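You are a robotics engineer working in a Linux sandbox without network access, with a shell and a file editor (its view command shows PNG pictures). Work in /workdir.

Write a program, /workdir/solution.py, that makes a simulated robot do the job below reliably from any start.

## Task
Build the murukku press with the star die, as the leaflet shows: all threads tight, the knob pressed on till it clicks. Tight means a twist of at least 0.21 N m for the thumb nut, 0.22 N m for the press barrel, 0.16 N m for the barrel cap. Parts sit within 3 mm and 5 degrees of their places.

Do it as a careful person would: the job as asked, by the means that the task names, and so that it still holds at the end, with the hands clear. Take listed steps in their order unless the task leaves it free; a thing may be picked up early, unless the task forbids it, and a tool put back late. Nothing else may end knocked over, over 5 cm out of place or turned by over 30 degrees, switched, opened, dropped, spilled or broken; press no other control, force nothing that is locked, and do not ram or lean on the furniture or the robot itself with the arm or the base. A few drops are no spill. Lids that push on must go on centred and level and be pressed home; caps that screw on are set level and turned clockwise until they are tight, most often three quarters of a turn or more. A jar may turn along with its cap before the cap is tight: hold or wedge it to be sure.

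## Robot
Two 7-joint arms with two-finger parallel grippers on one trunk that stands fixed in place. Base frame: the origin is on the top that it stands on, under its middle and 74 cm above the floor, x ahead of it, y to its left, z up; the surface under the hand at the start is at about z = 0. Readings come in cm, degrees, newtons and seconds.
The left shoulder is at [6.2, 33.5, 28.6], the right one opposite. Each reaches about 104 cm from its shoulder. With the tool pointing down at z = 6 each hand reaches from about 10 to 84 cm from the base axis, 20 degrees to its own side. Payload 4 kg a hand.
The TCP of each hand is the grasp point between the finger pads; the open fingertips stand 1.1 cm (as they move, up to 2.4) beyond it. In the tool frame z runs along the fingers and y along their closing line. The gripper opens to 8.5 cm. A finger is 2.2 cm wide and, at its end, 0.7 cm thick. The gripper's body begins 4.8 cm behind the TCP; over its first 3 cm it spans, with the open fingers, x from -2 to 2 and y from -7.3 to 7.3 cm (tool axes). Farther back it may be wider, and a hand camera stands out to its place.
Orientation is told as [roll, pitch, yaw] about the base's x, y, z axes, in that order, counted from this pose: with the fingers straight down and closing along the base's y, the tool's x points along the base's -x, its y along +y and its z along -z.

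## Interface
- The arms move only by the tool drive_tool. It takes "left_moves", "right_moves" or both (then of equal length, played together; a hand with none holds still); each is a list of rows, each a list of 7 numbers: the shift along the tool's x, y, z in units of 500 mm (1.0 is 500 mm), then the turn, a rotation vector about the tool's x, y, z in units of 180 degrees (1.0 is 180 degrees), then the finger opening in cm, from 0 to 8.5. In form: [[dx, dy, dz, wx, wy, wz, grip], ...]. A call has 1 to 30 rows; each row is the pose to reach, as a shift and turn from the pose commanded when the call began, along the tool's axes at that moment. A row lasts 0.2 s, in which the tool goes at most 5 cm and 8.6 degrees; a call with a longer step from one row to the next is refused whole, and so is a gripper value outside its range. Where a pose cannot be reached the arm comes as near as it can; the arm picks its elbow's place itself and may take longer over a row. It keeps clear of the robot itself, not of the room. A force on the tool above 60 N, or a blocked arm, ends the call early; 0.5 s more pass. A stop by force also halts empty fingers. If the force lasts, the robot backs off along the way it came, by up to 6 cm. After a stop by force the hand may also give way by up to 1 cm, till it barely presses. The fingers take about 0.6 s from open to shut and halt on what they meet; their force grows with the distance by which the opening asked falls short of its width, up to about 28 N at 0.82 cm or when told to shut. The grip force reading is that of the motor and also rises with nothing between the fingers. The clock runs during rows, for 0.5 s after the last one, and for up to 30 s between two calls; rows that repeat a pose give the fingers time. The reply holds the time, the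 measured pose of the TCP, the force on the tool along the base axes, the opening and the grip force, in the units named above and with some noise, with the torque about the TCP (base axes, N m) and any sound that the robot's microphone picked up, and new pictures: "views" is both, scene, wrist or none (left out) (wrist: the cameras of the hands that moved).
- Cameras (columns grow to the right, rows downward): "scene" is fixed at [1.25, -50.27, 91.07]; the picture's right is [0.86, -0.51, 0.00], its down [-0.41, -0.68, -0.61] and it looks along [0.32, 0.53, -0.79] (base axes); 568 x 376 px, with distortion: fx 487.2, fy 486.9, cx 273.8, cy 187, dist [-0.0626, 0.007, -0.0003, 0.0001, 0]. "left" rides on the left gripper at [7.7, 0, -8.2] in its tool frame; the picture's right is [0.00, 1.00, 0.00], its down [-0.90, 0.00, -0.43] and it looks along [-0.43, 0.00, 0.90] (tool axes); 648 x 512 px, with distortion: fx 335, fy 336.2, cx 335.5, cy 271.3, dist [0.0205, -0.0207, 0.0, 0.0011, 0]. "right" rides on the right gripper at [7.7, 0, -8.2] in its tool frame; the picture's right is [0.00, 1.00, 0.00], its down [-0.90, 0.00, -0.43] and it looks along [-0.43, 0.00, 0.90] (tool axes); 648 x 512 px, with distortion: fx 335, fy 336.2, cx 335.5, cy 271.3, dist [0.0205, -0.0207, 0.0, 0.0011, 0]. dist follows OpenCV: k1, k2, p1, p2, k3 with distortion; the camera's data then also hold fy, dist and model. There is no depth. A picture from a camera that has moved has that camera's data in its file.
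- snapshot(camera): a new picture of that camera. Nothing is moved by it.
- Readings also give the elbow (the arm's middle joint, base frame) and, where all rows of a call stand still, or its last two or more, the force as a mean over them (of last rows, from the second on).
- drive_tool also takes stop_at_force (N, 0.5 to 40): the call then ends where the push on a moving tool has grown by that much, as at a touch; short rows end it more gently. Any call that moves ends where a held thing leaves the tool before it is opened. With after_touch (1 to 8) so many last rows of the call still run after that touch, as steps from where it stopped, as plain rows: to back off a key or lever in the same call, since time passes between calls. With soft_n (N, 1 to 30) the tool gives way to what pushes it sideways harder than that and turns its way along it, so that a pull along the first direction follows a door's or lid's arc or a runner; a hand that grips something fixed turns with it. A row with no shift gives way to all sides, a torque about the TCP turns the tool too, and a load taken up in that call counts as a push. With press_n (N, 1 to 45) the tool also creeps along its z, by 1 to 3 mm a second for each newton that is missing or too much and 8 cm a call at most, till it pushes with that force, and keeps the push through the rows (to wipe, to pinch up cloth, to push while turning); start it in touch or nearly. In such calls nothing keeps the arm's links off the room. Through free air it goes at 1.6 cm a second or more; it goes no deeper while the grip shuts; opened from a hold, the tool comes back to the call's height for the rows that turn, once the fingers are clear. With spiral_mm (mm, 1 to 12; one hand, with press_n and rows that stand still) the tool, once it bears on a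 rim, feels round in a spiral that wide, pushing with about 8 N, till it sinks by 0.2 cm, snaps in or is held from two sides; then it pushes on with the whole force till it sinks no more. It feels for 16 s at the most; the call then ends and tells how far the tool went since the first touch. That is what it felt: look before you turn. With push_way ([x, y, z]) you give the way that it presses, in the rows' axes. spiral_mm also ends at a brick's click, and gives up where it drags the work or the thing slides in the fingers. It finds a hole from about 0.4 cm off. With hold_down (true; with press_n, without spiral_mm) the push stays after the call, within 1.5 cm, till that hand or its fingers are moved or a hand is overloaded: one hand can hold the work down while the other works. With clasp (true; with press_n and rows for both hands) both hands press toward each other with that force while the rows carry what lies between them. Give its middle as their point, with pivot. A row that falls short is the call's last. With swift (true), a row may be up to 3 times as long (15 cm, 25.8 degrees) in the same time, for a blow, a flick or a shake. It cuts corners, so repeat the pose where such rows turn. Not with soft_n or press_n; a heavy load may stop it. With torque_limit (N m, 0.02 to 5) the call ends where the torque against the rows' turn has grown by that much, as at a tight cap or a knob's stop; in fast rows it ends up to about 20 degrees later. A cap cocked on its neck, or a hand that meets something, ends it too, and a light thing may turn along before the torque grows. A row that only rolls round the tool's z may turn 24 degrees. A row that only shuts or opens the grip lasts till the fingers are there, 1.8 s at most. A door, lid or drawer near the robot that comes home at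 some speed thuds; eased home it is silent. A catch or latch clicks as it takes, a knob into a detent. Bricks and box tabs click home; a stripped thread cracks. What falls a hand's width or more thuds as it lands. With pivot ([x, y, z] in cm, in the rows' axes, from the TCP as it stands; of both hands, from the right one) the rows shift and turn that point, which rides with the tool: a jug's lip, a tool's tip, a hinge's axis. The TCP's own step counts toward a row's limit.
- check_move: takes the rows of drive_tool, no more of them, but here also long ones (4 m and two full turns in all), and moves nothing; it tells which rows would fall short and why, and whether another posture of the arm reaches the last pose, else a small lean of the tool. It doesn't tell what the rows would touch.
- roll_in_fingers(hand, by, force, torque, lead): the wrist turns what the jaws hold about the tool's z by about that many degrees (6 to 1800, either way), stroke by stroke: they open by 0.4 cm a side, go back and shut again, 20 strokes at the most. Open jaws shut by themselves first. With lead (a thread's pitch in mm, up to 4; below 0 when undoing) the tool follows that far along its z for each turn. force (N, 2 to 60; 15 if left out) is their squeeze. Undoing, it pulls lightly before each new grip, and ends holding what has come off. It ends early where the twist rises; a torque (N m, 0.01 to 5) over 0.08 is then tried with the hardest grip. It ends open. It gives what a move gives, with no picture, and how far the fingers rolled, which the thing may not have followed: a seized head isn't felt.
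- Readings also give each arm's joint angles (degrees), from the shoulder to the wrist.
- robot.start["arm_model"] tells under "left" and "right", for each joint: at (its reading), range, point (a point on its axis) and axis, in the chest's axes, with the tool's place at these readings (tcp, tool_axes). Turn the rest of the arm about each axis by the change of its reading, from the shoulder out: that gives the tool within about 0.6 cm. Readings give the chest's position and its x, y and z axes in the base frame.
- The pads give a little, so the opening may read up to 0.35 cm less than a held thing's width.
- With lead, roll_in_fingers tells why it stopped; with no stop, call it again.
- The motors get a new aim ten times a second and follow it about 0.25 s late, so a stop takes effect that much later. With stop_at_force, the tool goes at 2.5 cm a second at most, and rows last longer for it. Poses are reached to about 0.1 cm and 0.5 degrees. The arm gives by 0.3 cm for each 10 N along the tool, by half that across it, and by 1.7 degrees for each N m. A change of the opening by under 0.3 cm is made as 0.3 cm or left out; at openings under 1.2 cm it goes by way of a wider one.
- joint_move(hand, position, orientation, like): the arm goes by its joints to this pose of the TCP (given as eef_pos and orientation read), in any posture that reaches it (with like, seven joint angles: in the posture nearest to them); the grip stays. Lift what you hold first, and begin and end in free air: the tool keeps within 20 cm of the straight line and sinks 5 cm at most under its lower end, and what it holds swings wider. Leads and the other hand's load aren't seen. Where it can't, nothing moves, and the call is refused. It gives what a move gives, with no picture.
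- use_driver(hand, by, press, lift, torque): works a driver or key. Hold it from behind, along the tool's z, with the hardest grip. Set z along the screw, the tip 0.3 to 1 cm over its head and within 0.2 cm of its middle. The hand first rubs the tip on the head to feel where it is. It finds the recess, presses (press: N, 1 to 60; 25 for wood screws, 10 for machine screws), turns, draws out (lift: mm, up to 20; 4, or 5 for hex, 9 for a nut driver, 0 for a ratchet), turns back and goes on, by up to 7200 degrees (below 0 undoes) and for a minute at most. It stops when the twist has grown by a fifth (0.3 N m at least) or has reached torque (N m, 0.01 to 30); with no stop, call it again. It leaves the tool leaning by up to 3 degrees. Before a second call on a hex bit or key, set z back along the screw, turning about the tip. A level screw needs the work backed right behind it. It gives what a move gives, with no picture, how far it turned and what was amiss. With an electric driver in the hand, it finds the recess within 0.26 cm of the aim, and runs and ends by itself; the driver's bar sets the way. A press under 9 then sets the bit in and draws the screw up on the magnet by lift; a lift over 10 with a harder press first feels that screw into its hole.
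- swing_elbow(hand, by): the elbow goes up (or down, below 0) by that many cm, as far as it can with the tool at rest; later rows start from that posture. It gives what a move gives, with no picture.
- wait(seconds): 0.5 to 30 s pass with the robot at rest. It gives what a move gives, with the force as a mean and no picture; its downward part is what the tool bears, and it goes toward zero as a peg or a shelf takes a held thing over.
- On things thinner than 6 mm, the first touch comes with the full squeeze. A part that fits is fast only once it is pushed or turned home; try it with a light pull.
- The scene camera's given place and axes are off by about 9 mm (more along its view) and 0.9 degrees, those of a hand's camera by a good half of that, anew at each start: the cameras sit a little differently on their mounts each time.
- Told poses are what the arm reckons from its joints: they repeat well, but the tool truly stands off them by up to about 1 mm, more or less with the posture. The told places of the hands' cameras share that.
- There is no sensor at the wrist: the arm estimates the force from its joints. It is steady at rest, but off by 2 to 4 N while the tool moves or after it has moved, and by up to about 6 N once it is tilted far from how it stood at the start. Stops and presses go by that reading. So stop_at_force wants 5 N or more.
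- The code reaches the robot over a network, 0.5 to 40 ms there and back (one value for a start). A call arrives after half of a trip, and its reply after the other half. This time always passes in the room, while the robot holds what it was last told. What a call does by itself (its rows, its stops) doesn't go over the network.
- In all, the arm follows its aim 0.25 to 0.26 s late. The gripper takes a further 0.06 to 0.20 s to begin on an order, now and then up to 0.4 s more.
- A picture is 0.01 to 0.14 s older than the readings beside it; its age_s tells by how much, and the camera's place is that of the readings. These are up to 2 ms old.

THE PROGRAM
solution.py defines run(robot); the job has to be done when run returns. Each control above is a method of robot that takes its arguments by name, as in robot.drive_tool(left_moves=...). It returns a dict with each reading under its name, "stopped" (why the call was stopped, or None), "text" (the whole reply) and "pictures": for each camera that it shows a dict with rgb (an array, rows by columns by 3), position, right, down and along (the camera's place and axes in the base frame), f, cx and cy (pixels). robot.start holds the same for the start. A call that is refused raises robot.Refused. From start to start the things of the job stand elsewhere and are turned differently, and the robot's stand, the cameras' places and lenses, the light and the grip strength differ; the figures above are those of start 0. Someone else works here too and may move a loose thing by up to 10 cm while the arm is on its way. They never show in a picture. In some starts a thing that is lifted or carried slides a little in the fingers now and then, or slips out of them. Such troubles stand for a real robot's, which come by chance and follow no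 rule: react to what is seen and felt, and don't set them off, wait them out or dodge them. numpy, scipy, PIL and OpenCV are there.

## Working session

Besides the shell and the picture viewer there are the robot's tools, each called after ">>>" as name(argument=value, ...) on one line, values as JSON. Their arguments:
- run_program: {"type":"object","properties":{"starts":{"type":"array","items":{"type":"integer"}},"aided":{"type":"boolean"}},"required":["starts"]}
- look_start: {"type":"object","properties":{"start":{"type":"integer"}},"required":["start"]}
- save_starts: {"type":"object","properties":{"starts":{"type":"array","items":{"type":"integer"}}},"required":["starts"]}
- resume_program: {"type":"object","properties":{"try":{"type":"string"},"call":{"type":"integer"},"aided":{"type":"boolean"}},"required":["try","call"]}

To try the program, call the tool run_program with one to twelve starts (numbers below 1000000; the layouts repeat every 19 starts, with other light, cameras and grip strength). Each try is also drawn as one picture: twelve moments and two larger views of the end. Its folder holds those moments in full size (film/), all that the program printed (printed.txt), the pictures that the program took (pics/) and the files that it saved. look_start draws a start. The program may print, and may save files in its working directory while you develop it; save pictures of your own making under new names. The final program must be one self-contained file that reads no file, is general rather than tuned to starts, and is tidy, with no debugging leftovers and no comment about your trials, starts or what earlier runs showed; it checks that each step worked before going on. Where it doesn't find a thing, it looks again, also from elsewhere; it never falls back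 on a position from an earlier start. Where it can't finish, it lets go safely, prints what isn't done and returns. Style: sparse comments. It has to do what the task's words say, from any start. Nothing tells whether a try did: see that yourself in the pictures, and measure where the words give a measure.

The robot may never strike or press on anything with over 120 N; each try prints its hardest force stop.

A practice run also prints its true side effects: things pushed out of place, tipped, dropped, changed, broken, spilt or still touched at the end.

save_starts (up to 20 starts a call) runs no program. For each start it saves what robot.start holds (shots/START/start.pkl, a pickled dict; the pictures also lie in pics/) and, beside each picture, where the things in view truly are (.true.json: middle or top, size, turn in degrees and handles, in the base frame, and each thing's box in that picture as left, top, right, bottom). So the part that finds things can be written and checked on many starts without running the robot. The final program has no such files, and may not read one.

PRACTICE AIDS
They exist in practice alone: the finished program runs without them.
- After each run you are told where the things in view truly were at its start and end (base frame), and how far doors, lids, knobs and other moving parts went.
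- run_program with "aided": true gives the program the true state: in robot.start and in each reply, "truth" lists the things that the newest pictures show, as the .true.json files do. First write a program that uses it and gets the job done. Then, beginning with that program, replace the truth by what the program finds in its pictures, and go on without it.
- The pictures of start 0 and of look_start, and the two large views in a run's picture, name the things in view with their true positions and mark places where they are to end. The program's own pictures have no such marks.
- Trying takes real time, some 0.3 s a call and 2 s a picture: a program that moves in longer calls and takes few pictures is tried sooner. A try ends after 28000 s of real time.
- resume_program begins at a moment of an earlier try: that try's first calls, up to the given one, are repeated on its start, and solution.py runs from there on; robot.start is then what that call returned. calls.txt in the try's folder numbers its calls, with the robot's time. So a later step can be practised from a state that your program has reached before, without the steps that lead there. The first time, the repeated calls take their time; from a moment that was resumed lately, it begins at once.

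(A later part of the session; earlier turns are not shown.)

```bash
cd /workdir && cat src/a_base.py src/b_parts.py
```

```text
"""Assembles the murukku press. Lengths are in cm, angles in degrees."""
import contextlib
import itertools

import cv2
import numpy as np
from scipy.spatial.transform import Rotation

X, Y, Z = np.eye(3)
HANDS = ('left', 'right')
DOWN = np.diag([-1.0, 1.0, -1.0])


class Trouble(Exception):
    """A step did not go as planned."""


def best(options):
    """Of tuples that begin with a cost, the cheapest; None counts as no option."""
    return min(filter(None, options), key=lambda option: option[0], default=None)


# ---------------------------------------------------------------- geometry

def unit(v):
    v = np.asarray(v, float)
    return v / (np.linalg.norm(v, axis=-1, keepdims=True) + 1e-12)


def spin(axis, degrees):
    a = np.radians(np.asarray(degrees, float))[..., None, None]
    x, y, z = axis
    k = np.array([[0, -z, y], [z, 0, -x], [-y, x, 0]], float)
    return np.eye(3) + np.sin(a) * k + (1 - np.cos(a)) * (k @ k)


def turn(vector):
    return Rotation.from_rotvec(vector, degrees=True).as_matrix()


def turn_vector(matrix):
    return Rotation.from_matrix(matrix).as_rotvec(degrees=True)


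def angle(a, b):
    return np.degrees(np.arccos(np.clip(unit(a) @ unit(b), -1, 1)))


def align(a, b):
    """The smallest rotation that takes direction a to direction b."""
    return turn(unit(np.cross(a, b)) * angle(a, b))


def bearing(v):
    return np.degrees(np.arctan2(v[..., 1], v[..., 0]))


def wrap(degrees, period=360):
    return (degrees + period / 2) % period - period / 2


def apart(a, b):
    """Distance as seen from above."""
    return np.linalg.norm(np.asarray(a)[..., :2] - np.asarray(b)[..., :2], axis=-1)


class Pose:
    def __init__(self, p=(0, 0, 0), R=np.eye(3)):
        self.p, self.R = np.array(p, float), np.array(R, float)

    def __matmul__(self, other):
        return Pose(self(other.p), self.R @ other.R)

    def __call__(self, points):
        return np.asarray(points, float) @ self.R.T + self.p

    def __add__(self, shift):
        return Pose(self.p + shift, self.R)

    def local(self, points):
        return (points - self.p) @ self.R

    def inverse(self):
        return Pose(-self.p @ self.R, self.R.T)

    @property
    def axis(self):
        return self.R[:, 2]

    @property
    def tilt(self):
        return angle(self.axis, Z)


# ---------------------------------------------------------------- shapes

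class Lathe:
    """A body of revolution about an upright axis; the (r, z) outline runs anticlockwise."""
    CELL = 0.02

    def __init__(self, outline, x=0.0, y=0.0):
        self.outline, self.at = np.array(outline, float), np.array([x, y, 0.0])
        self.low = self.outline[:, 1].min() - 0.1
        cells = np.round((self.outline - [0, self.low]) / self.CELL).astype(np.int32)
        self.table = np.zeros(cells.max(0)[::-1] + 5, np.uint8)
        cv2.fillPoly(self.table, [cells], 1)

    def holds(self, points):
        r = np.hypot(points[..., 0] - self.at[0], points[..., 1] - self.at[1])
        rows, columns = self.table.shape
        i = np.clip((points[..., 2] - self.low) / self.CELL + 0.5, 0, rows - 1).astype(int)
        return self.table[i, np.minimum(r / self.CELL + 0.5, columns - 1).astype(int)] > 0

    def distance(self, points):
        flat = np.stack([apart(points, self.at), points[..., 2]], -1)[..., None, :] - self.outline
        sides = np.roll(self.outline, -1, 0) - self.outline
        along = np.clip((flat * sides).sum(-1) / (sides ** 2).sum(-1), 0, 1)[..., None]
        return np.linalg.norm(flat - along * sides, axis=-1).min(-1) * ~self.holds(points)

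    def faces(self):
        ends = np.roll(self.outline, -1, 0)
        return self.outline, ends, unit((ends - self.outline)[:, ::-1] * [1, -1])

    def edges(self, eye):
        """Points, tangents and outward directions of the rims and of the outline seen from eye."""
        starts, ends, normals = self.faces()
        eye = eye - self.at
        for a, b, n, before in zip(starts, ends, normals, np.roll(normals, 1, 0)):
            if a[0] > 0 and before[0] * n[1] - before[1] * n[0] > 0:
                out = spin(Z, np.linspace(0, 360, int(12 + 14 * a[0]), endpoint=False))[:, :, 0]
                m = unit(n + before)
                yield self.at + out * a[0] + Z * a[1], np.cross(Z, out), out * m[0] + Z * m[1]
            count = int(np.linalg.norm(b - a) / 0.33)
            if count and min(a[0], b[0]) > 0 and n[0] > 0.3:
                c = (a[0] - n[1] / n[0] * (eye[2] - a[1])) / (np.hypot(*eye[:2]) + 1e-9)
                if abs(c) < 1:
                    along = a + (b - a) * ((np.arange(count) + 0.5) / count)[:, None]
                    for side in (-1, 1):
                        out = spin(Z, bearing(eye) + side * np.degrees(np.arccos(c)))[:, 0]
                        plane = np.array([out, Z])
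                        yield (self.at + along @ plane, np.tile(unit(b - a) @ plane, (count, 1)),
                               np.tile(n @ plane, (count, 1)))

    def skin(self, pitch):
        for a, b, n in zip(*self.faces()):
            count = int(np.linalg.norm(b - a) / pitch + 0.7)
            for r, z in a + (b - a) * ((np.arange(count) + 0.5) / max(count, 1))[:, None]:
                out = spin(Z, np.linspace(0, 360, int(6.3 * r / pitch), endpoint=False))[:, :, 0]
                yield self.at + out * r + Z * z, out * n[0] + Z * n[1]


class Block:
    def __init__(self, length, width, low, high, x=0.0):
        self.at = np.array([x, 0, (low + high) / 2])
        self.half = np.array([length, width, high - low]) / 2

    def holds(self, points):
        return (np.abs(points - self.at) < self.half).all(-1)

    def distance(self, points):
        return np.linalg.norm(np.maximum(np.abs(points - self.at) - self.half, 0), axis=-1)

    def edges(self, eye):
        for (along, across), side, level in itertools.product(((X, Y), (Y, X)), (-1, 1), (-1, 1)):
            count = int(self.half @ along * 4.1)
            corner = across * side + Z * level
            steps = np.linspace(-0.9, 0.9, count)[:, None]
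            yield (self.at + (corner + along * steps) * self.half, np.tile(along, (count, 1)),
                   np.tile(unit(corner), (count, 1)))

    def skin(self, pitch):
        for k, side in itertools.product(range(3), (-1, 1)):
            counts = np.maximum(1, (2 * self.half / pitch).astype(int))
            axes = [[side] if i == k else (np.arange(n) + 0.5) / n * 2 - 1 for i, n in enumerate(counts)]
            grid = np.array(list(itertools.product(*axes)))
            yield self.at + grid * self.half, np.tile(np.eye(3)[k] * side, (len(grid), 1))


def tube(inner, outer, low, high, x=0.0, y=0.0):
    return Lathe([(inner, low), (outer, low), (outer, high), (inner, high)], x, y)


class Shape:
    """Bodies that belong together, with a cloud of points on their faces."""

    def __init__(self, *bodies, pitch=0.6):
        self.bodies = bodies
        self.cloud, self.normals = self.skin(pitch)
        self.middle = (self.cloud.min(0) + self.cloud.max(0)) / 2
        self.reach = np.linalg.norm(self.cloud - self.middle, axis=1).max() + pitch
        self.round = len(bodies) == 1 and isinstance(bodies[0], Lathe)

    def skin(self, pitch):
        return map(np.vstack, zip(*(face for body in self.bodies for face in body.skin(pitch))))

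    def edges(self, eye):
        return map(np.vstack, zip(*(edge for body in self.bodies for edge in body.edges(eye))))

    def holds(self, points):
        return np.any([body.holds(points) for body in self.bodies], 0)


class Thing:
    def __init__(self, shape, pose=None, colour='warm', name=''):
        self.shape, self.pose, self.colour, self.name = shape, pose, colour, name

    def at(self, pose):
        return Thing(self.shape, pose, self.colour, self.name)

    @property
    def middle(self):
        return self.pose(self.shape.middle)

    def distance(self, points, radii=0.0):
        """From balls to the thing; only a lower bound where that is over 4 cm."""
        gaps = np.linalg.norm(points - self.middle, axis=-1) - self.shape.reach
        near = gaps - radii < 4
        if near.any():
            local = self.pose.local(points[near])
            gaps[near] = np.min([body.distance(local) for body in self.shape.bodies], 0)
        return gaps - radii

    def resting(self, R, level=0.0):
        """The pose in which it rests over the origin when it is turned that way."""
        points = next(self.shape.skin(0.15)) @ R.T
        return Pose([*-(R @ self.shape.middle)[:2], level - points[:, 2].min()], R)


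class Part(Thing):
    """A piece of the press. It is pinched on its axis, the fingertips going depth past that point."""

    def __init__(self, name, shape, colour, width, pinch, depth, tilts, level=0.0, two_way=False):
        super().__init__(shape, None, colour, name)
        self.width, self.pinch, self.depth, self.two_way = width, pinch, depth, two_way
        self.rests = [self.resting(spin(Y, tilt), level * (k == 0)) for k, tilt in enumerate(tilts)]
        self.azimuths = [a for a in range(0, 360, 15) if shape.round or abs(wrap(a, 180)) <= 30]
        self.near = None

    def lose(self, near):
        self.pose, self.near = None, near

    def flipped(self, pose):
        return pose @ Pose(2 * self.shape.middle, spin(X, 180))

    def nearest(self, pose, reference):
        """Of the poses that look the same as this one, the one that is turned most like the reference."""
        if self.two_way and pose.axis @ reference.axis < 0:
            pose = self.flipped(pose)
        R = pose.R.T @ reference.R
        degrees = bearing(np.array([R[0, 0] + R[1, 1], R[1, 0] - R[0, 1]]))
        return pose @ Pose(R=spin(Z, degrees if self.shape.round else 180 * np.round(degrees / 180)))

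    def grasp(self, azimuth=0.0, lean=0.0, share=1.0):
        """A pose of the tool in the part's frame; from the side, a long part is taken near its middle."""
        R = spin(Z, azimuth) @ spin(Y, lean) @ DOWN
        pinch = min(self.pinch, 4.3) if abs(lean) > 45 else self.pinch
        return Pose(Z * pinch + R[:, 2] * (self.depth * share - fingertips(self.width)), R)


class Step:
    """Where a part goes. Heights are those of its underside: where it first meets its base, where it
    comes to a stop when lowered, and where it ends."""

    def __init__(self, part, base, entry, stop, home, x=0.0, lead=0.0, torque=0.0, clicks=False):
        self.part, self.base, self.entry, self.stop, self.home = part, base, entry, stop, home
        self.x, self.lead, self.torque, self.clicks = x, lead, torque, clicks
        self.fastens, self.fastened = bool(lead or clicks), False

    def seat(self, height, base=None):
        base = base or self.base.pose
        return Pose(base(X * self.x) * [1, 1, 0] + Z * height, spin(Z, bearing(base.R[:, 0])))

    def sits(self, pose, height):
        """Whether the part, in that pose, is level on its seat and no higher than that."""
        seat = self.seat(height)
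        pose = self.part.nearest(pose, seat)
        return apart(pose.p, seat.p) < 0.3 and pose.tilt < 5 and self.home - 0.4 < pose.p[2] < height + 0.25


# ---------------------------------------------------------------- the press and the room

STUDS, POST_TOP, STUD_TOP = 7.0, 6.2, 8.8

STAND = Shape(Block(20, 10, 0, 1.4),
              *(tube(0, 0.4, 1, 1.75, x, y) for x in (-8.8, 8.8) for y in (-3.8, 3.8)),
              *(Lathe([(0, 1), (1, 1), (1, 6.12), (0.39, 6.12), (0.39, 8.72), (0.31, STUD_TOP), (0, STUD_TOP)], x)
                for x in (-STUDS, STUDS)), pitch=1.0)
YOKE = Shape(Lathe([(1.78, 0), (2.9, 0), (2.9, 2.1), (2.56, 2.1), (2.44, 1.98), (2.44, 0.88), (1.78, 0.88)]),
             *(Block(3.6, 1.84, 0, 1, x) for x in (-4.4, 4.4)),
             *(tube(0.44, 1.4, 0, 1.1, x) for x in (-STUDS, STUDS)))
NUT = Shape(Lathe([(0.415, 0), (0.9, 0), (0.9, 0.5), (1.5, 0.5), (1.5, 1.6), (0.415, 1.6)]), pitch=0.4)
DIE = Shape(Lathe([(0, 0), (2.26, 0), (2.38, 0.12), (2.38, 0.38), (2.26, 0.5), (0, 0.5)]))
BARREL = Shape(Lathe([(2.07, 0), (2.35, 0), (2.35, 2.75), (2.42, 2.75), (2.42, 4.75), (2.35, 4.75),
                      (2.35, 7.5), (2.07, 7.5)]))
PLUNGER = Shape(Lathe([(0, 0), (1.99, 0), (1.99, 1.55), (0.6, 1.55), (0.6, 10.8), (0.39, 10.8),
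                       (0.39, 12.08), (0.27, 12.2), (0, 12.2)]))
CAP = Shape(Lathe([(2.42, 0), (2.86, 0), (2.86, 1.52), (1.1, 1.52), (1.1, 2.2), (0.65, 2.2), (0.65, 1.1),
                   (2.42, 1.1)]))
KNOB = Shape(Lathe([(0.4, 0), (1.3, 0), (1.3, 2.04), (2.08, 2.04), (2.1, 3.15), (1.45, 3.92), (0, 4), (0, 1.5),
                    (0.4, 1.5)]))
DIE_REST = Shape(Block(15, 6, 0, 1.1), tube(0, 1.5, 1, 2.55, -4), tube(0, 2.38, 2.6, 3.1, 4))
LEAFLET, LEAFLET_SLOPE, LEAFLET_DEPTH = Shape(Block(30.3, 42, -0.15, 0, 15.15), pitch=2.0), 61.0, 19.3
WALL = Shape(Block(40, 400, 0, 200, 20), pitch=20.0)
COLUMN = Shape(tube(0, 5.3, 0, 33), pitch=2.0)
MAST = [Thing(Shape(tube(0, 5.3, 0, 9)), Pose([1, 0, 0])),
        Thing(Shape(Block(19, 6.4, 7, 12.5, -1)), Pose()),
        Thing(Shape(Block(4, 4, 0, 85), pitch=2.0), Pose([0.5, 0, 10], spin(Y, -13)))]


def leaflet_steps(stand):
    yoke = Part('yoke', YOKE, 'pale', 5.8, 1.3, 0.9, (0, 180))
    nuts = [Part('thumb nut', NUT, 'brass', 3.0, 1.1, 0.7, (0, 90, 180)) for _ in range(2)]
    die = Part('star die', DIE, 'brass', 4.72, 0.25, 0.13, (0, 0), level=2.6, two_way=True)
    barrel = Part('barrel', BARREL, 'brass', 4.84, 3.75, 0.7, (90, 0), two_way=True)
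    plunger = Part('plunger', PLUNGER, 'pale', 1.2, 9.2, 0.9, (0, 98.6))
    cap = Part('cap', CAP, 'brass', 5.72, 0.8, 0.55, (0, 90, 180))
    knob = Part('knob', KNOB, 'wood', 4.16, 2.6, 0.8, (0, 70, 180))
    return [Step(yoke, stand, STUD_TOP, POST_TOP, POST_TOP),
            *(Step(nut, stand, STUD_TOP, 8.05, 7.3, x, 1.25, 0.32) for nut, x in zip(nuts, (-STUDS, STUDS))),
            Step(die, yoke, 8.3, 8.3, 7.1),
            Step(barrel, yoke, 8.3, 8.2, 7.6, lead=2.0, torque=0.33),
            Step(plunger, barrel, 15.1, 7.6, 7.6),
            Step(cap, barrel, 19.8, 14.8, 14.0, lead=2.0, torque=0.25),
            Step(knob, cap, 19.8, 19.2, 18.4, clicks=True)]
```

```bash
cd /workdir && cat src/c_vision.py src/d_arm.py
```

```text
# ---------------------------------------------------------------- seeing

CAMERA_MOUNT = np.array([7.7, 0, -8.2])
ON_TABLE = (2, 2, 0.01, 0.01, 0.01, 10)


def ramp(values, low, high):
    return np.clip((values - low) / (high - low), 0, 1)


def colour_maps(rgb):
    """How much each pixel looks like each material, judged against the blue of the table."""
    red, green, blue = cv2.split(np.log(cv2.GaussianBlur(rgb.astype(np.float32), (0, 0), 0.7) + 10))
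    warmth, lime = red - blue, green - (red + blue) / 2
    bluish = (blue > 4.2) & (warmth > -0.7) & (warmth < -0.1) & (np.abs(lime - 0.05) < 0.1)
    if bluish.sum() > 2000:
        counts, bins = np.histogram(warmth[bluish], 15, (-0.7, -0.1))
        table = bluish & (np.abs(warmth - bins[counts.argmax()] - 0.02) < 0.06)
        warmth, lime = warmth - np.median(warmth[table]), lime - np.median(lime[table])
    else:
        warmth, lime = warmth + 0.3, lime - 0.05
    lit = ramp(np.maximum(red, blue), 3.3, 3.7)
    warm, deep, yellow = ramp(warmth, 0.12, 0.3) * lit, ramp(warmth, 0.5, 0.7), ramp(lime, 0.02, 0.07)
    return {'warm': warm, 'brass': warm * yellow, 'pale': warm * (1 - yellow) * (1 - deep),
            'wood': warm * (1 - yellow) * np.maximum(deep, ramp(lime, -0.06, -0.1)),
            'table': ramp(np.abs(warmth) + 2 * np.abs(lime), 0.3, 0.17) * lit}


def finger_outlines(gap):
    """Point sets in the tool frame whose hulls cover the hand where its camera sees it."""
    tip, pad = fingertips(gap), gap / 2
    finger = [(1.15, pad, tip), (1.15, pad + 0.8, tip), (1.15, pad + 1.5, tip - 0.9),
              (1.15, pad + 2, tip - 3.8), (1.15, pad, tip - 3.8)]
    links = [(1.5, pad - 0.3, tip - 3.6), (1.5, pad + 2.3, tip - 3.4), (2, pad + 3.3, tip - 4.8),
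             (2, 7.3, -6.5), (2, 1, -6.5)]
    return [np.vstack([np.multiply(points, [side, hand, 1]) for side in (-1, 1)])
            for points in (finger, links) for hand in (-1, 1)] + [
        np.array([(x, y, -4.7) for x in (-2.1, 2.1, 5) for y in (-3, 3)]) - np.outer([0, 0, 0, 0, 1, 1], 3 * Z)]


class View:
    """A picture of a hand's camera, with the place it was taken from."""

    def __init__(self, picture, arm, balls):
        self.picture, self.arm, self.balls = picture, arm, balls
        self.tool, self.gap = arm.pose, arm.gap
        self.axes = np.column_stack([picture['right'], picture['down'], picture['along']])
        self.tones = cv2.GaussianBlur(np.log(picture['rgb'].astype(np.float32) + 40), (0, 0), 0.8)
        self.colours = colour_maps(picture['rgb'])
        self.mask(MAST)

    @property
    def camera(self):
        return Pose(self.tool(CAMERA_MOUNT), self.axes) @ Pose(self.arm.eye[:3], turn(self.arm.eye[3:]))

    def project(self, points):
        seen, lens = self.camera.local(points), self.picture
        x, y = (seen[..., k] / np.maximum(seen[..., 2], 0.2) for k in (0, 1))
        k1, k2, p1, p2, k3 = lens['dist']
        r = np.minimum(x * x + y * y, 2)
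        radial = 1 + r * (k1 + r * (k2 + r * k3))
        u = (x * radial + 2 * p1 * x * y + p2 * (r + 2 * x * x)) * lens['f'] + lens['cx']
        v = (y * radial + 2 * p2 * x * y + p1 * (r + 2 * y * y)) * lens['fy'] + lens['cy']
        return np.stack([u, v], -1).clip(-5000, 5000).astype(np.float32)

    def mask(self, things):
        """Marks the pixels that neither the robot nor these things cover."""
        corners = unit(np.array([d for d in itertools.product((-1, 0, 1), repeat=3) if any(d)]))
        clouds = ([self.tool(points) for points in finger_outlines(self.gap)]
                  + [ball[:3] + corners * ball[3] * 1.1 for ball in self.balls]
                  + [thing.pose(thing.shape.cloud) for thing in things])
        self.free = np.ones(self.tones.shape[:2], np.float32)
        for cloud in clouds:
            seen = self.camera.local(cloud)
            cloud = cloud[seen[:, 2] > 0.3 * np.linalg.norm(seen, axis=1)]
            if len(cloud) > 2:
                cv2.fillConvexPoly(self.free, cv2.convexHull(self.project(cloud).astype(np.int32)), 0)
        self.free = cv2.erode(self.free, np.ones((7, 7)), borderValue=0)

    def sample(self, image, pixels):
        flat = pixels.ndim == 2
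        values = cv2.remap(image, pixels[None] if flat else pixels, None, cv2.INTER_LINEAR)
        return values[0] if flat else values

    def visible(self, points, things):
        shown = self.sample(self.free, self.project(points)) > 0.99
        rays = points[shown, None] + unit(self.camera.p - points[shown])[:, None] * np.geomspace(0.03, 14, 60)[:, None]
        shown[shown] = ~np.any([thing.shape.holds(thing.pose.local(rays)).any(1) for thing in things], 0)
        return shown

    def edges(self, thing, others, reach):
        """The thing's visible edge points, their normals in the picture, and the nearest steps of colour."""
        points, tangents, outward = thing.shape.edges(thing.pose.local(self.camera.p))
        shown = self.visible(thing.pose(points + outward * 0.04), [thing, *others])
        if shown.sum() < 8:
            return None
        points, tangents = thing.pose(points[shown]), tangents[shown] @ thing.pose.R.T
        pixels = self.project(points)
        normals = unit(self.project(points + tangents * 0.05) - pixels)[:, ::-1] * [1, -1]
        offsets = np.arange(-reach - 1, reach + 1.01, 0.25)
        lines = (pixels[:, None] + normals[:, None] * offsets[:, None]).astype(np.float32)
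        profile = cv2.remap(self.tones, lines, None, cv2.INTER_CUBIC, borderMode=cv2.BORDER_REPLICATE)
        steps, offsets = np.linalg.norm(profile[:, 8:] - profile[:, :-8], axis=2), offsets[4:-4]
        crest = np.pad((steps[:, 1:-1] >= steps[:, 2:]) & (steps[:, 1:-1] >= steps[:, :-2]), ((0, 0), (1, 1)))
        best = np.argmax(steps * crest * np.exp(-(offsets / reach) ** 2 / 2), 1)
        return points, normals, offsets[best], ramp(steps[np.arange(len(best)), best] * (best > 0), 0.04, 0.19)


def fit(views, thing, span=0.7, slack=ON_TABLE, others=(), axes=np.eye(3), arms=()):
    """Draws the thing's edges onto those that the pictures show within span of them, and returns its pose.

    slack is how far it may shift and turn along the axes; the cameras of the given arms are set right as well.
    """
    first, pivot = thing.pose, thing.middle
    stiffness = np.concatenate([slack] + [[0.6] * 3 + [0.7] * 3] * len(arms)) ** -2.0
    state = np.concatenate([np.zeros(6)] + [arm.eye for arm in arms])
    for width in span * 0.7 ** np.arange(2 + np.log(span / 0.2) / 0.35):
        rows, misses, weights, reaches = [], [], [], []
        for view in views:
            reach = max(2, round(view.picture['f'] * width / np.linalg.norm(pivot - view.camera.p)))
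            found = view.edges(thing, others, reach)
            if found:
                points, normals, offsets, strength = found
                camera = view.camera
                seen = camera.local(points)
                pull = np.c_[normals, -(normals * seen[:, :2]).sum(1) / seen[:, 2]] * view.picture['f'] / seen[:, 2:]
                push = pull @ camera.R.T
                lever = np.radians(np.cross(points - pivot - axes @ state[:3], push))
                eye = -np.hstack([pull, np.radians(np.cross(seen, pull))])
                rows.append(np.hstack([push @ axes, lever @ axes] + [eye * (arm is view.arm) for arm in arms]))
                misses.append(offsets)
                weights.append(strength)
                reaches.append(np.full(len(offsets), reach))
        if not rows:
            break
        rows, misses, weights, reaches = map(np.concatenate, (rows, misses, weights, reaches))
        step = np.zeros(len(state))
        for _ in range(8):
            weighted = rows.T * weights / (1 + ((misses - rows @ step) * 3 / reaches) ** 2)
            step = np.linalg.solve(weighted @ rows + np.diag(stiffness), weighted @ misses - stiffness * state)
        state = state + step
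        R = turn(axes @ state[3:6])
        thing = thing.at(Pose(pivot + axes @ state[:3] - R @ pivot, R) @ first)
        for arm, eye in zip(arms, state[6:].reshape(-1, 6)):
            arm.eye = eye
    return thing.pose


def likeness(views, thing, others=()):
    """From 0 to 1: how well edges and colour bear out that the thing is there."""
    edges, coloured, area = [], 0, 1
    skin, normals = thing.pose(thing.shape.cloud + thing.shape.normals * 0.05), thing.shape.normals @ thing.pose.R.T
    for view in views:
        found = view.edges(thing, others, 3)
        if found:
            edges += list(found[3] * ramp(np.abs(found[2]), 2, 0.8))
            facing = (unit(view.camera.p - skin) * normals).sum(1) ** 2 * view.visible(skin, [thing, *others])
            coloured += facing @ view.sample(view.colours[thing.colour], view.project(skin))
            area += facing.sum()
    return sum(edges) / (len(edges) + 4) * ramp(coloured / area, 0, 0.5)


class Chart:
    """A grid over the table, on which pictures are laid as seen from above."""

    def __init__(self, middle=(35, 0), half=(50, 70), cell=0.25):
        self.corner, self.cell = np.subtract(middle[:2], half), cell
        xs, ys = (np.arange(0, 2 * size, cell) for size in half)
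        self.points = np.dstack([*np.meshgrid(xs + self.corner[0], ys + self.corner[1]), np.zeros((len(ys), len(xs)))])

    def read(self, image, points):
        cells = np.round((points[..., :2] - self.corner) / self.cell).astype(int)
        return image[cells[..., 1].clip(0, len(image) - 1), cells[..., 0].clip(0, image.shape[1] - 1)]

    def gaps(self, marked):
        """For each cell, how far it is to the nearest marked one."""
        return cv2.distanceTransform((~marked).astype(np.uint8), cv2.DIST_L2, 5).clip(0, 1000) * self.cell

    def layers(self, views, colour, level):
        """What each view shows of that colour at that height, and how well it sees each cell."""
        points, values, weights = self.points + Z * level, [], []
        for view in views:
            pixels = view.project(points)
            values.append(view.sample(view.colours[colour], pixels))
            weights.append(view.sample(view.free, pixels) * unit(view.camera.p - points)[..., 2] ** 4)
        return np.array(values), np.array(weights)

    def peaks(self, images, kernels, turns, count):
        """The places where the kernels, turned alike, suit their images best, as poses."""
        middle, top, which = ((len(kernels[0]) - 1) / 2,) * 2, -1.0, 0
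        for degrees in turns:
            matrix = cv2.getRotationMatrix2D(middle, -degrees, 1)
            response = sum(cv2.filter2D(np.float32(image), -1, cv2.warpAffine(np.float32(kernel), matrix, kernel.shape),
                                        borderType=cv2.BORDER_CONSTANT) for image, kernel in zip(images, kernels))
            which, top = np.where(response > top, degrees, which), np.maximum(response, top)
        for _ in range(count):
            cell = np.unravel_index(top.argmax(), top.shape)
            if top[cell] < 0.15:
                break
            yield Pose(self.points[cell], spin(Z, which[cell]))
            top[apart(self.points, self.points[cell]) < 2.5] = -1

    def search(self, views, thing, rest, count=3, others=()):
        """Places where the thing may be in that rest pose, as (likeness, pose). It is matched slice by slice."""
        points, normals = thing.shape.skin(self.cell * 0.6)
        cloud, normals = rest(points), normals @ rest.R.T
        low, high = cloud[:, 2].min(), cloud[:, 2].max()
        levels = np.linspace(low, high, 2 * int((high - low) / 1.7) + 3)[1::2]
        half = int((apart(cloud, 0 * X).max() + 1.5) / self.cell)
        disc = cv2.getStructuringElement(cv2.MORPH_ELLIPSE, (3, 3))
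        images, insides, arounds = [], [], []
        for level in levels:
            values, weights = self.layers(views, thing.colour, level)
            images.append((values * weights).sum(0) / (weights.sum(0) + 1e-3))
            near = cloud[np.abs(cloud[:, 2] - level) <= (high - low) / len(levels) / 2 + 0.01]
            columns, rows = np.round(near[:, :2] / self.cell).astype(int).T + half
            inside = np.zeros((2 * half + 1,) * 2, np.float32)
            inside[rows, columns] = 1
            insides.append(inside)
            arounds.append(cv2.dilate(inside, disc, iterations=round(1 / self.cell)) - inside)
        kernels = np.array(insides) / np.sum(insides) - 0.85 * np.array(arounds) / np.sum(arounds)
        if thing.shape.round and abs(rest.axis[2]) > 0.99:
            turns = [0]
        else:
            turns = np.arange(0, 360, 4 if half * self.cell > 6.5 else 10)
        found = []
        for place in self.peaks(images, kernels, turns, count):
            pose = fit(views, thing.at(place @ rest), min(1.1, 0.3 * thing.shape.reach), others=others)
            found.append((likeness(views, thing.at(pose), others), pose))
        return found

    def leaflet(self, views):
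        """Finds the leaflet by its foot, where the table shows in front of it and at both ends."""
        values, weights = self.layers(views, 'table', 0.2)
        covered = (1 - (values * (weights > 0)).max(0)) * self.layers(views, 'warm', 0.2)[0].max(0)
        x, y = np.meshgrid(*[np.arange(-int(25 / self.cell), int(25 / self.cell) + 1) * self.cell] * 2)
        behind, within = (x > 0) & (x < 4), np.abs(y) < 21
        areas = behind & within, (x < 0) & (x > -1.5) & within, behind & ~within & (np.abs(y) < 24)
        kernel = sum(share * area / area.sum() for share, area in zip((1, -0.6, -0.4), areas))
        found = []
        for place in self.peaks([covered], [kernel], range(0, 360, 3), 8):
            sheet = Thing(LEAFLET, place @ Pose(Z * 0.2, spin(Y, -LEAFLET_SLOPE)), 'pale')
            pose = fit(views, sheet, 2)
            found.append((likeness(views, sheet.at(pose)), pose))
        return found


# ---------------------------------------------------------------- arms

STEADY_ELBOW = np.array([1, 1, 0, 1, 1, 1, 1])


def fingertips(gap):
    """How far the fingertips stand beyond the TCP."""
    return np.interp(gap, [0, 1, 3, 4.8, 5.7, 7, 8.5], [2.38, 2.42, 2.35, 2.1, 1.92, 1.58, 1.08])


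def hand_balls(gap):
    """Balls (x, y, z, radius) in the tool frame that fill the hand."""
    tip, pad = fingertips(gap), gap / 2
    quarter = [(1, 0.1, 0.1, 0.1), (1, 0.65, 0.1, 0.1), (0.4, 0.38, 0.4, 0.38), (0.45, 0.72, 1.3, 0.72),
               (0.4, 0.8, 2.4, 0.8), (0.3, 0.95, 3.6, 0.95), (0.4, 1.7, 5.2, 1.5)]
    half = [(side * x, pad + y, tip - z, r) for x, y, z, r in quarter for side in (-1, 1)]
    half += [(0, min(pad + 3, 5.2), -5.5, 2), (0, 5, -8, 2.3), (0, 1.8, -7.2, 2.3), (5.5, 2.5, -16, 3.1)]
    body = [(0, 0, -9.5, 3.9), (0, 0, -13, 4), (0, 0, -18, 4.2), (0, 0, -24, 4.4),
            (8.2, 0, -9.4, 2.3), (5, 0, -11, 2.2), (-4.2, 0, -9.5, 2.3)]
    return np.vstack([half, np.array(half) * [1, -1, 1, 1], body])


def gap_between(balls, others):
    """For each set of balls, the least gap to the others."""
    spans = np.linalg.norm(balls[..., None, :3] - others[:, :3], axis=-1)
    return (spans - balls[..., 3:] - others[:, 3]).min((-1, -2))


def carried(balls, p, R):
    """Balls of the tool frame, as they stand at many poses of the tool."""
    centres = balls[:, :3] @ R.transpose(0, 2, 1) + p[:, None]
    return np.concatenate([centres, np.broadcast_to(balls[:, 3:], centres.shape[:2] + (1,))], 2)


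class Chain:
    """The kinematics of one arm, for many postures at a time."""
    WRIST = 31.0

    def __init__(self, model, chest):
        self.axes, self.points = unit(model['axis']), np.array(model['point']) + chest
        self.tool = Pose(np.array(model['tcp']) + chest, np.array(model['tool_axes']).T)
        self.low, self.high = np.array(model['range'], float).T
        p, R, points, axes = self.forward(-np.array([model['at']], float))
        self.tool, self.points, self.axes = Pose(p[0], R[0]), points[0], axes[0]
        self.shoulder = np.append(self.points[0, :2], self.points[1, 2])

    def forward(self, q):
        R, shift, points, axes = np.tile(np.eye(3), (len(q), 1, 1)), 0, [], []
        for point, axis, degrees in zip(self.points, self.axes, q.T):
            points.append(R @ point + shift)
            axes.append(R @ axis)
            R = R @ spin(axis, degrees)
            shift = points[-1] - R @ point
        return R @ self.tool.p + shift, R @ self.tool.R, np.stack(points, 1), np.stack(axes, 1)

    def pose(self, q):
        p, R, _, _ = self.forward(q[None])
        return Pose(p[0], R[0])

    def converge(self, q, goal, steps, free=np.ones(7)):
        for _ in range(steps):
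            p, R, points, axes = self.forward(q)
            miss = np.hstack([(goal.p - p) / 30, np.radians(turn_vector(goal.R @ R.transpose(0, 2, 1)))])
            error = np.linalg.norm(miss, axis=1)
            if error.max() < 1e-3:
                break
            J = np.concatenate([np.cross(axes, p[:, None] - points) / 30, axes], 2) * free[:, None]
            step = (J @ np.linalg.solve(J.transpose(0, 2, 1) @ J + 1e-3 * np.eye(6), miss[..., None]))[..., 0]
            q = q + np.degrees(step / np.maximum(1, np.abs(step).max(1, keepdims=True) / 0.7))
        return q, error < 3e-3

    def slack(self, q):
        """How far the joints are from their limits."""
        return np.minimum(q - self.low, self.high - q).min(-1)

    def solve(self, goal):
        """Postures that reach the goal, those with the elbow straight up first."""
        wrist = goal.p - goal.axis * self.WRIST - self.shoulder
        if not 24.5 < np.linalg.norm(wrist) < 72.5:
            return []
        seeds = [[bearing(wrist) * self.axes[0, 2], 20, swivel, 100, 0, 60, roll]
                 for swivel in (0, -30, 30, -60, 60) for roll in (-90, 90)]
        q, reached = self.converge(np.array(seeds), goal, 14, STEADY_ELBOW)
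        q = wrap(q)
        q = q[reached & (self.slack(q) > 4)]
        return [a for k, a in enumerate(q) if not k or np.abs(a - q[k - 1]).max() > 5]

    def follow(self, q, shift, roll=0.0):
        """The postures on a straight way of the tool, or None where it leaves the reach."""
        start, way = self.pose(q), [q[None]]
        count = int(max(np.linalg.norm(shift) / 2.5, abs(roll) / 15)) + 1
        for share in np.arange(1, count + 1) / count:
            q, reached = self.converge(way[-1], start @ Pose(R=spin(Z, roll * share)) + shift * share, 5)
            if not reached[0] or self.slack(q[0]) < 3:
                return None
            way.append(q)
        return np.vstack(way)

    def links(self, q):
        """Balls that fill the upper arm and the forearm."""
        points = self.forward(q)[2]
        balls = [np.c_[points[:, a] + (points[:, b] - points[:, a]) * share, np.full(len(q), radius)]
                 for a, b, radius in ((1, 3, 5.6), (3, 5, 5.0)) for share in np.linspace(0.2, 1, 5)]
        return np.stack(balls, 1)


class Arm:
    """One arm: its controls, its readings and what it holds."""

    def __init__(self, robot, side, readings):
        self.robot, self.side, self.readings = robot, side, readings
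        self.outward = 1 if side == 'left' else -1
        self.chain = Chain(robot.start['arm_model'][side], np.array(robot.start['chest position']))
        self.column = Thing(COLUMN, Pose(self.chain.shoulder * [1, 1, 0]))
        self.aim, self.grip = self.pose, 8.5
        self.eye = np.zeros(6)
        self.load = self.hold = self.stance = self.parking = None
        self.parked = False

    def read(self, name):
        return np.array(self.readings[f'{self.side}_{name}'], float)

    @property
    def pose(self):
        return Pose(self.read('eef_pos'),
                    Rotation.from_euler('xyz', self.read('orientation'), degrees=True).as_matrix() @ DOWN)

    @property
    def joints(self):
        return self.read('joint angles')

    @property
    def gap(self):
        return float(self.read('finger_gap'))

    def balls(self, q, gap=None):
        p, R, _, _ = self.chain.forward(q)
        return np.hstack([carried(hand_balls(self.gap if gap is None else gap), p, R), self.chain.links(q)])

    def call(self, control, **arguments):
        reply = getattr(self.robot, control)(**arguments)
        self.readings.update(reply)
        return reply

    def drive(self, goal=None, grip=None, step=4.0, dwell=0, **options):
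        """Moves the tool in a straight line; returns the reply."""
        goal = goal or self.aim
        self.grip = self.grip if grip is None else float(np.clip(grip, 0, 8.5))
        move = self.aim.inverse() @ goal
        twist = turn_vector(move.R)
        count = int(min(max(np.linalg.norm(move.p) / step, np.linalg.norm(twist) / 7) + 1, 30 - dwell))
        shares = np.minimum(np.arange(1, count + dwell + 1) / count, 1)
        rows = [[*(move.p * share / 50).tolist(), *(twist * share / 180).tolist(), self.grip] for share in shares]
        reply = self.call('drive_tool', **{f'{self.side}_moves': rows}, **options)
        now = self.pose
        if 'spiral_mm' in options or np.linalg.norm(now.p - goal.p) > 0.5 and 'stop_at_force' not in options:
            self.aim = now
        elif 'press_n' in options:
            self.aim = goal + goal.axis * (goal.axis @ (now.p - goal.p))
        elif reply['stopped']:
            way = unit(goal.p - self.aim.p)
            self.aim = goal + way * (way @ (now.p - goal.p))
        else:
            self.aim = goal
        return reply

    def swing(self, q, goal=None):
        """Goes by the joints to the posture q, in which the tool stands at the goal."""
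        goal = goal or self.chain.pose(q)
        angles = Rotation.from_matrix(goal.R @ DOWN).as_euler('xyz', degrees=True)
        reply = self.call('joint_move', hand=self.side, position=goal.p.tolist(),
                          orientation=angles.tolist(), like=q.tolist())
        self.aim, self.parked = self.pose if reply['stopped'] else goal, False
        return reply
```

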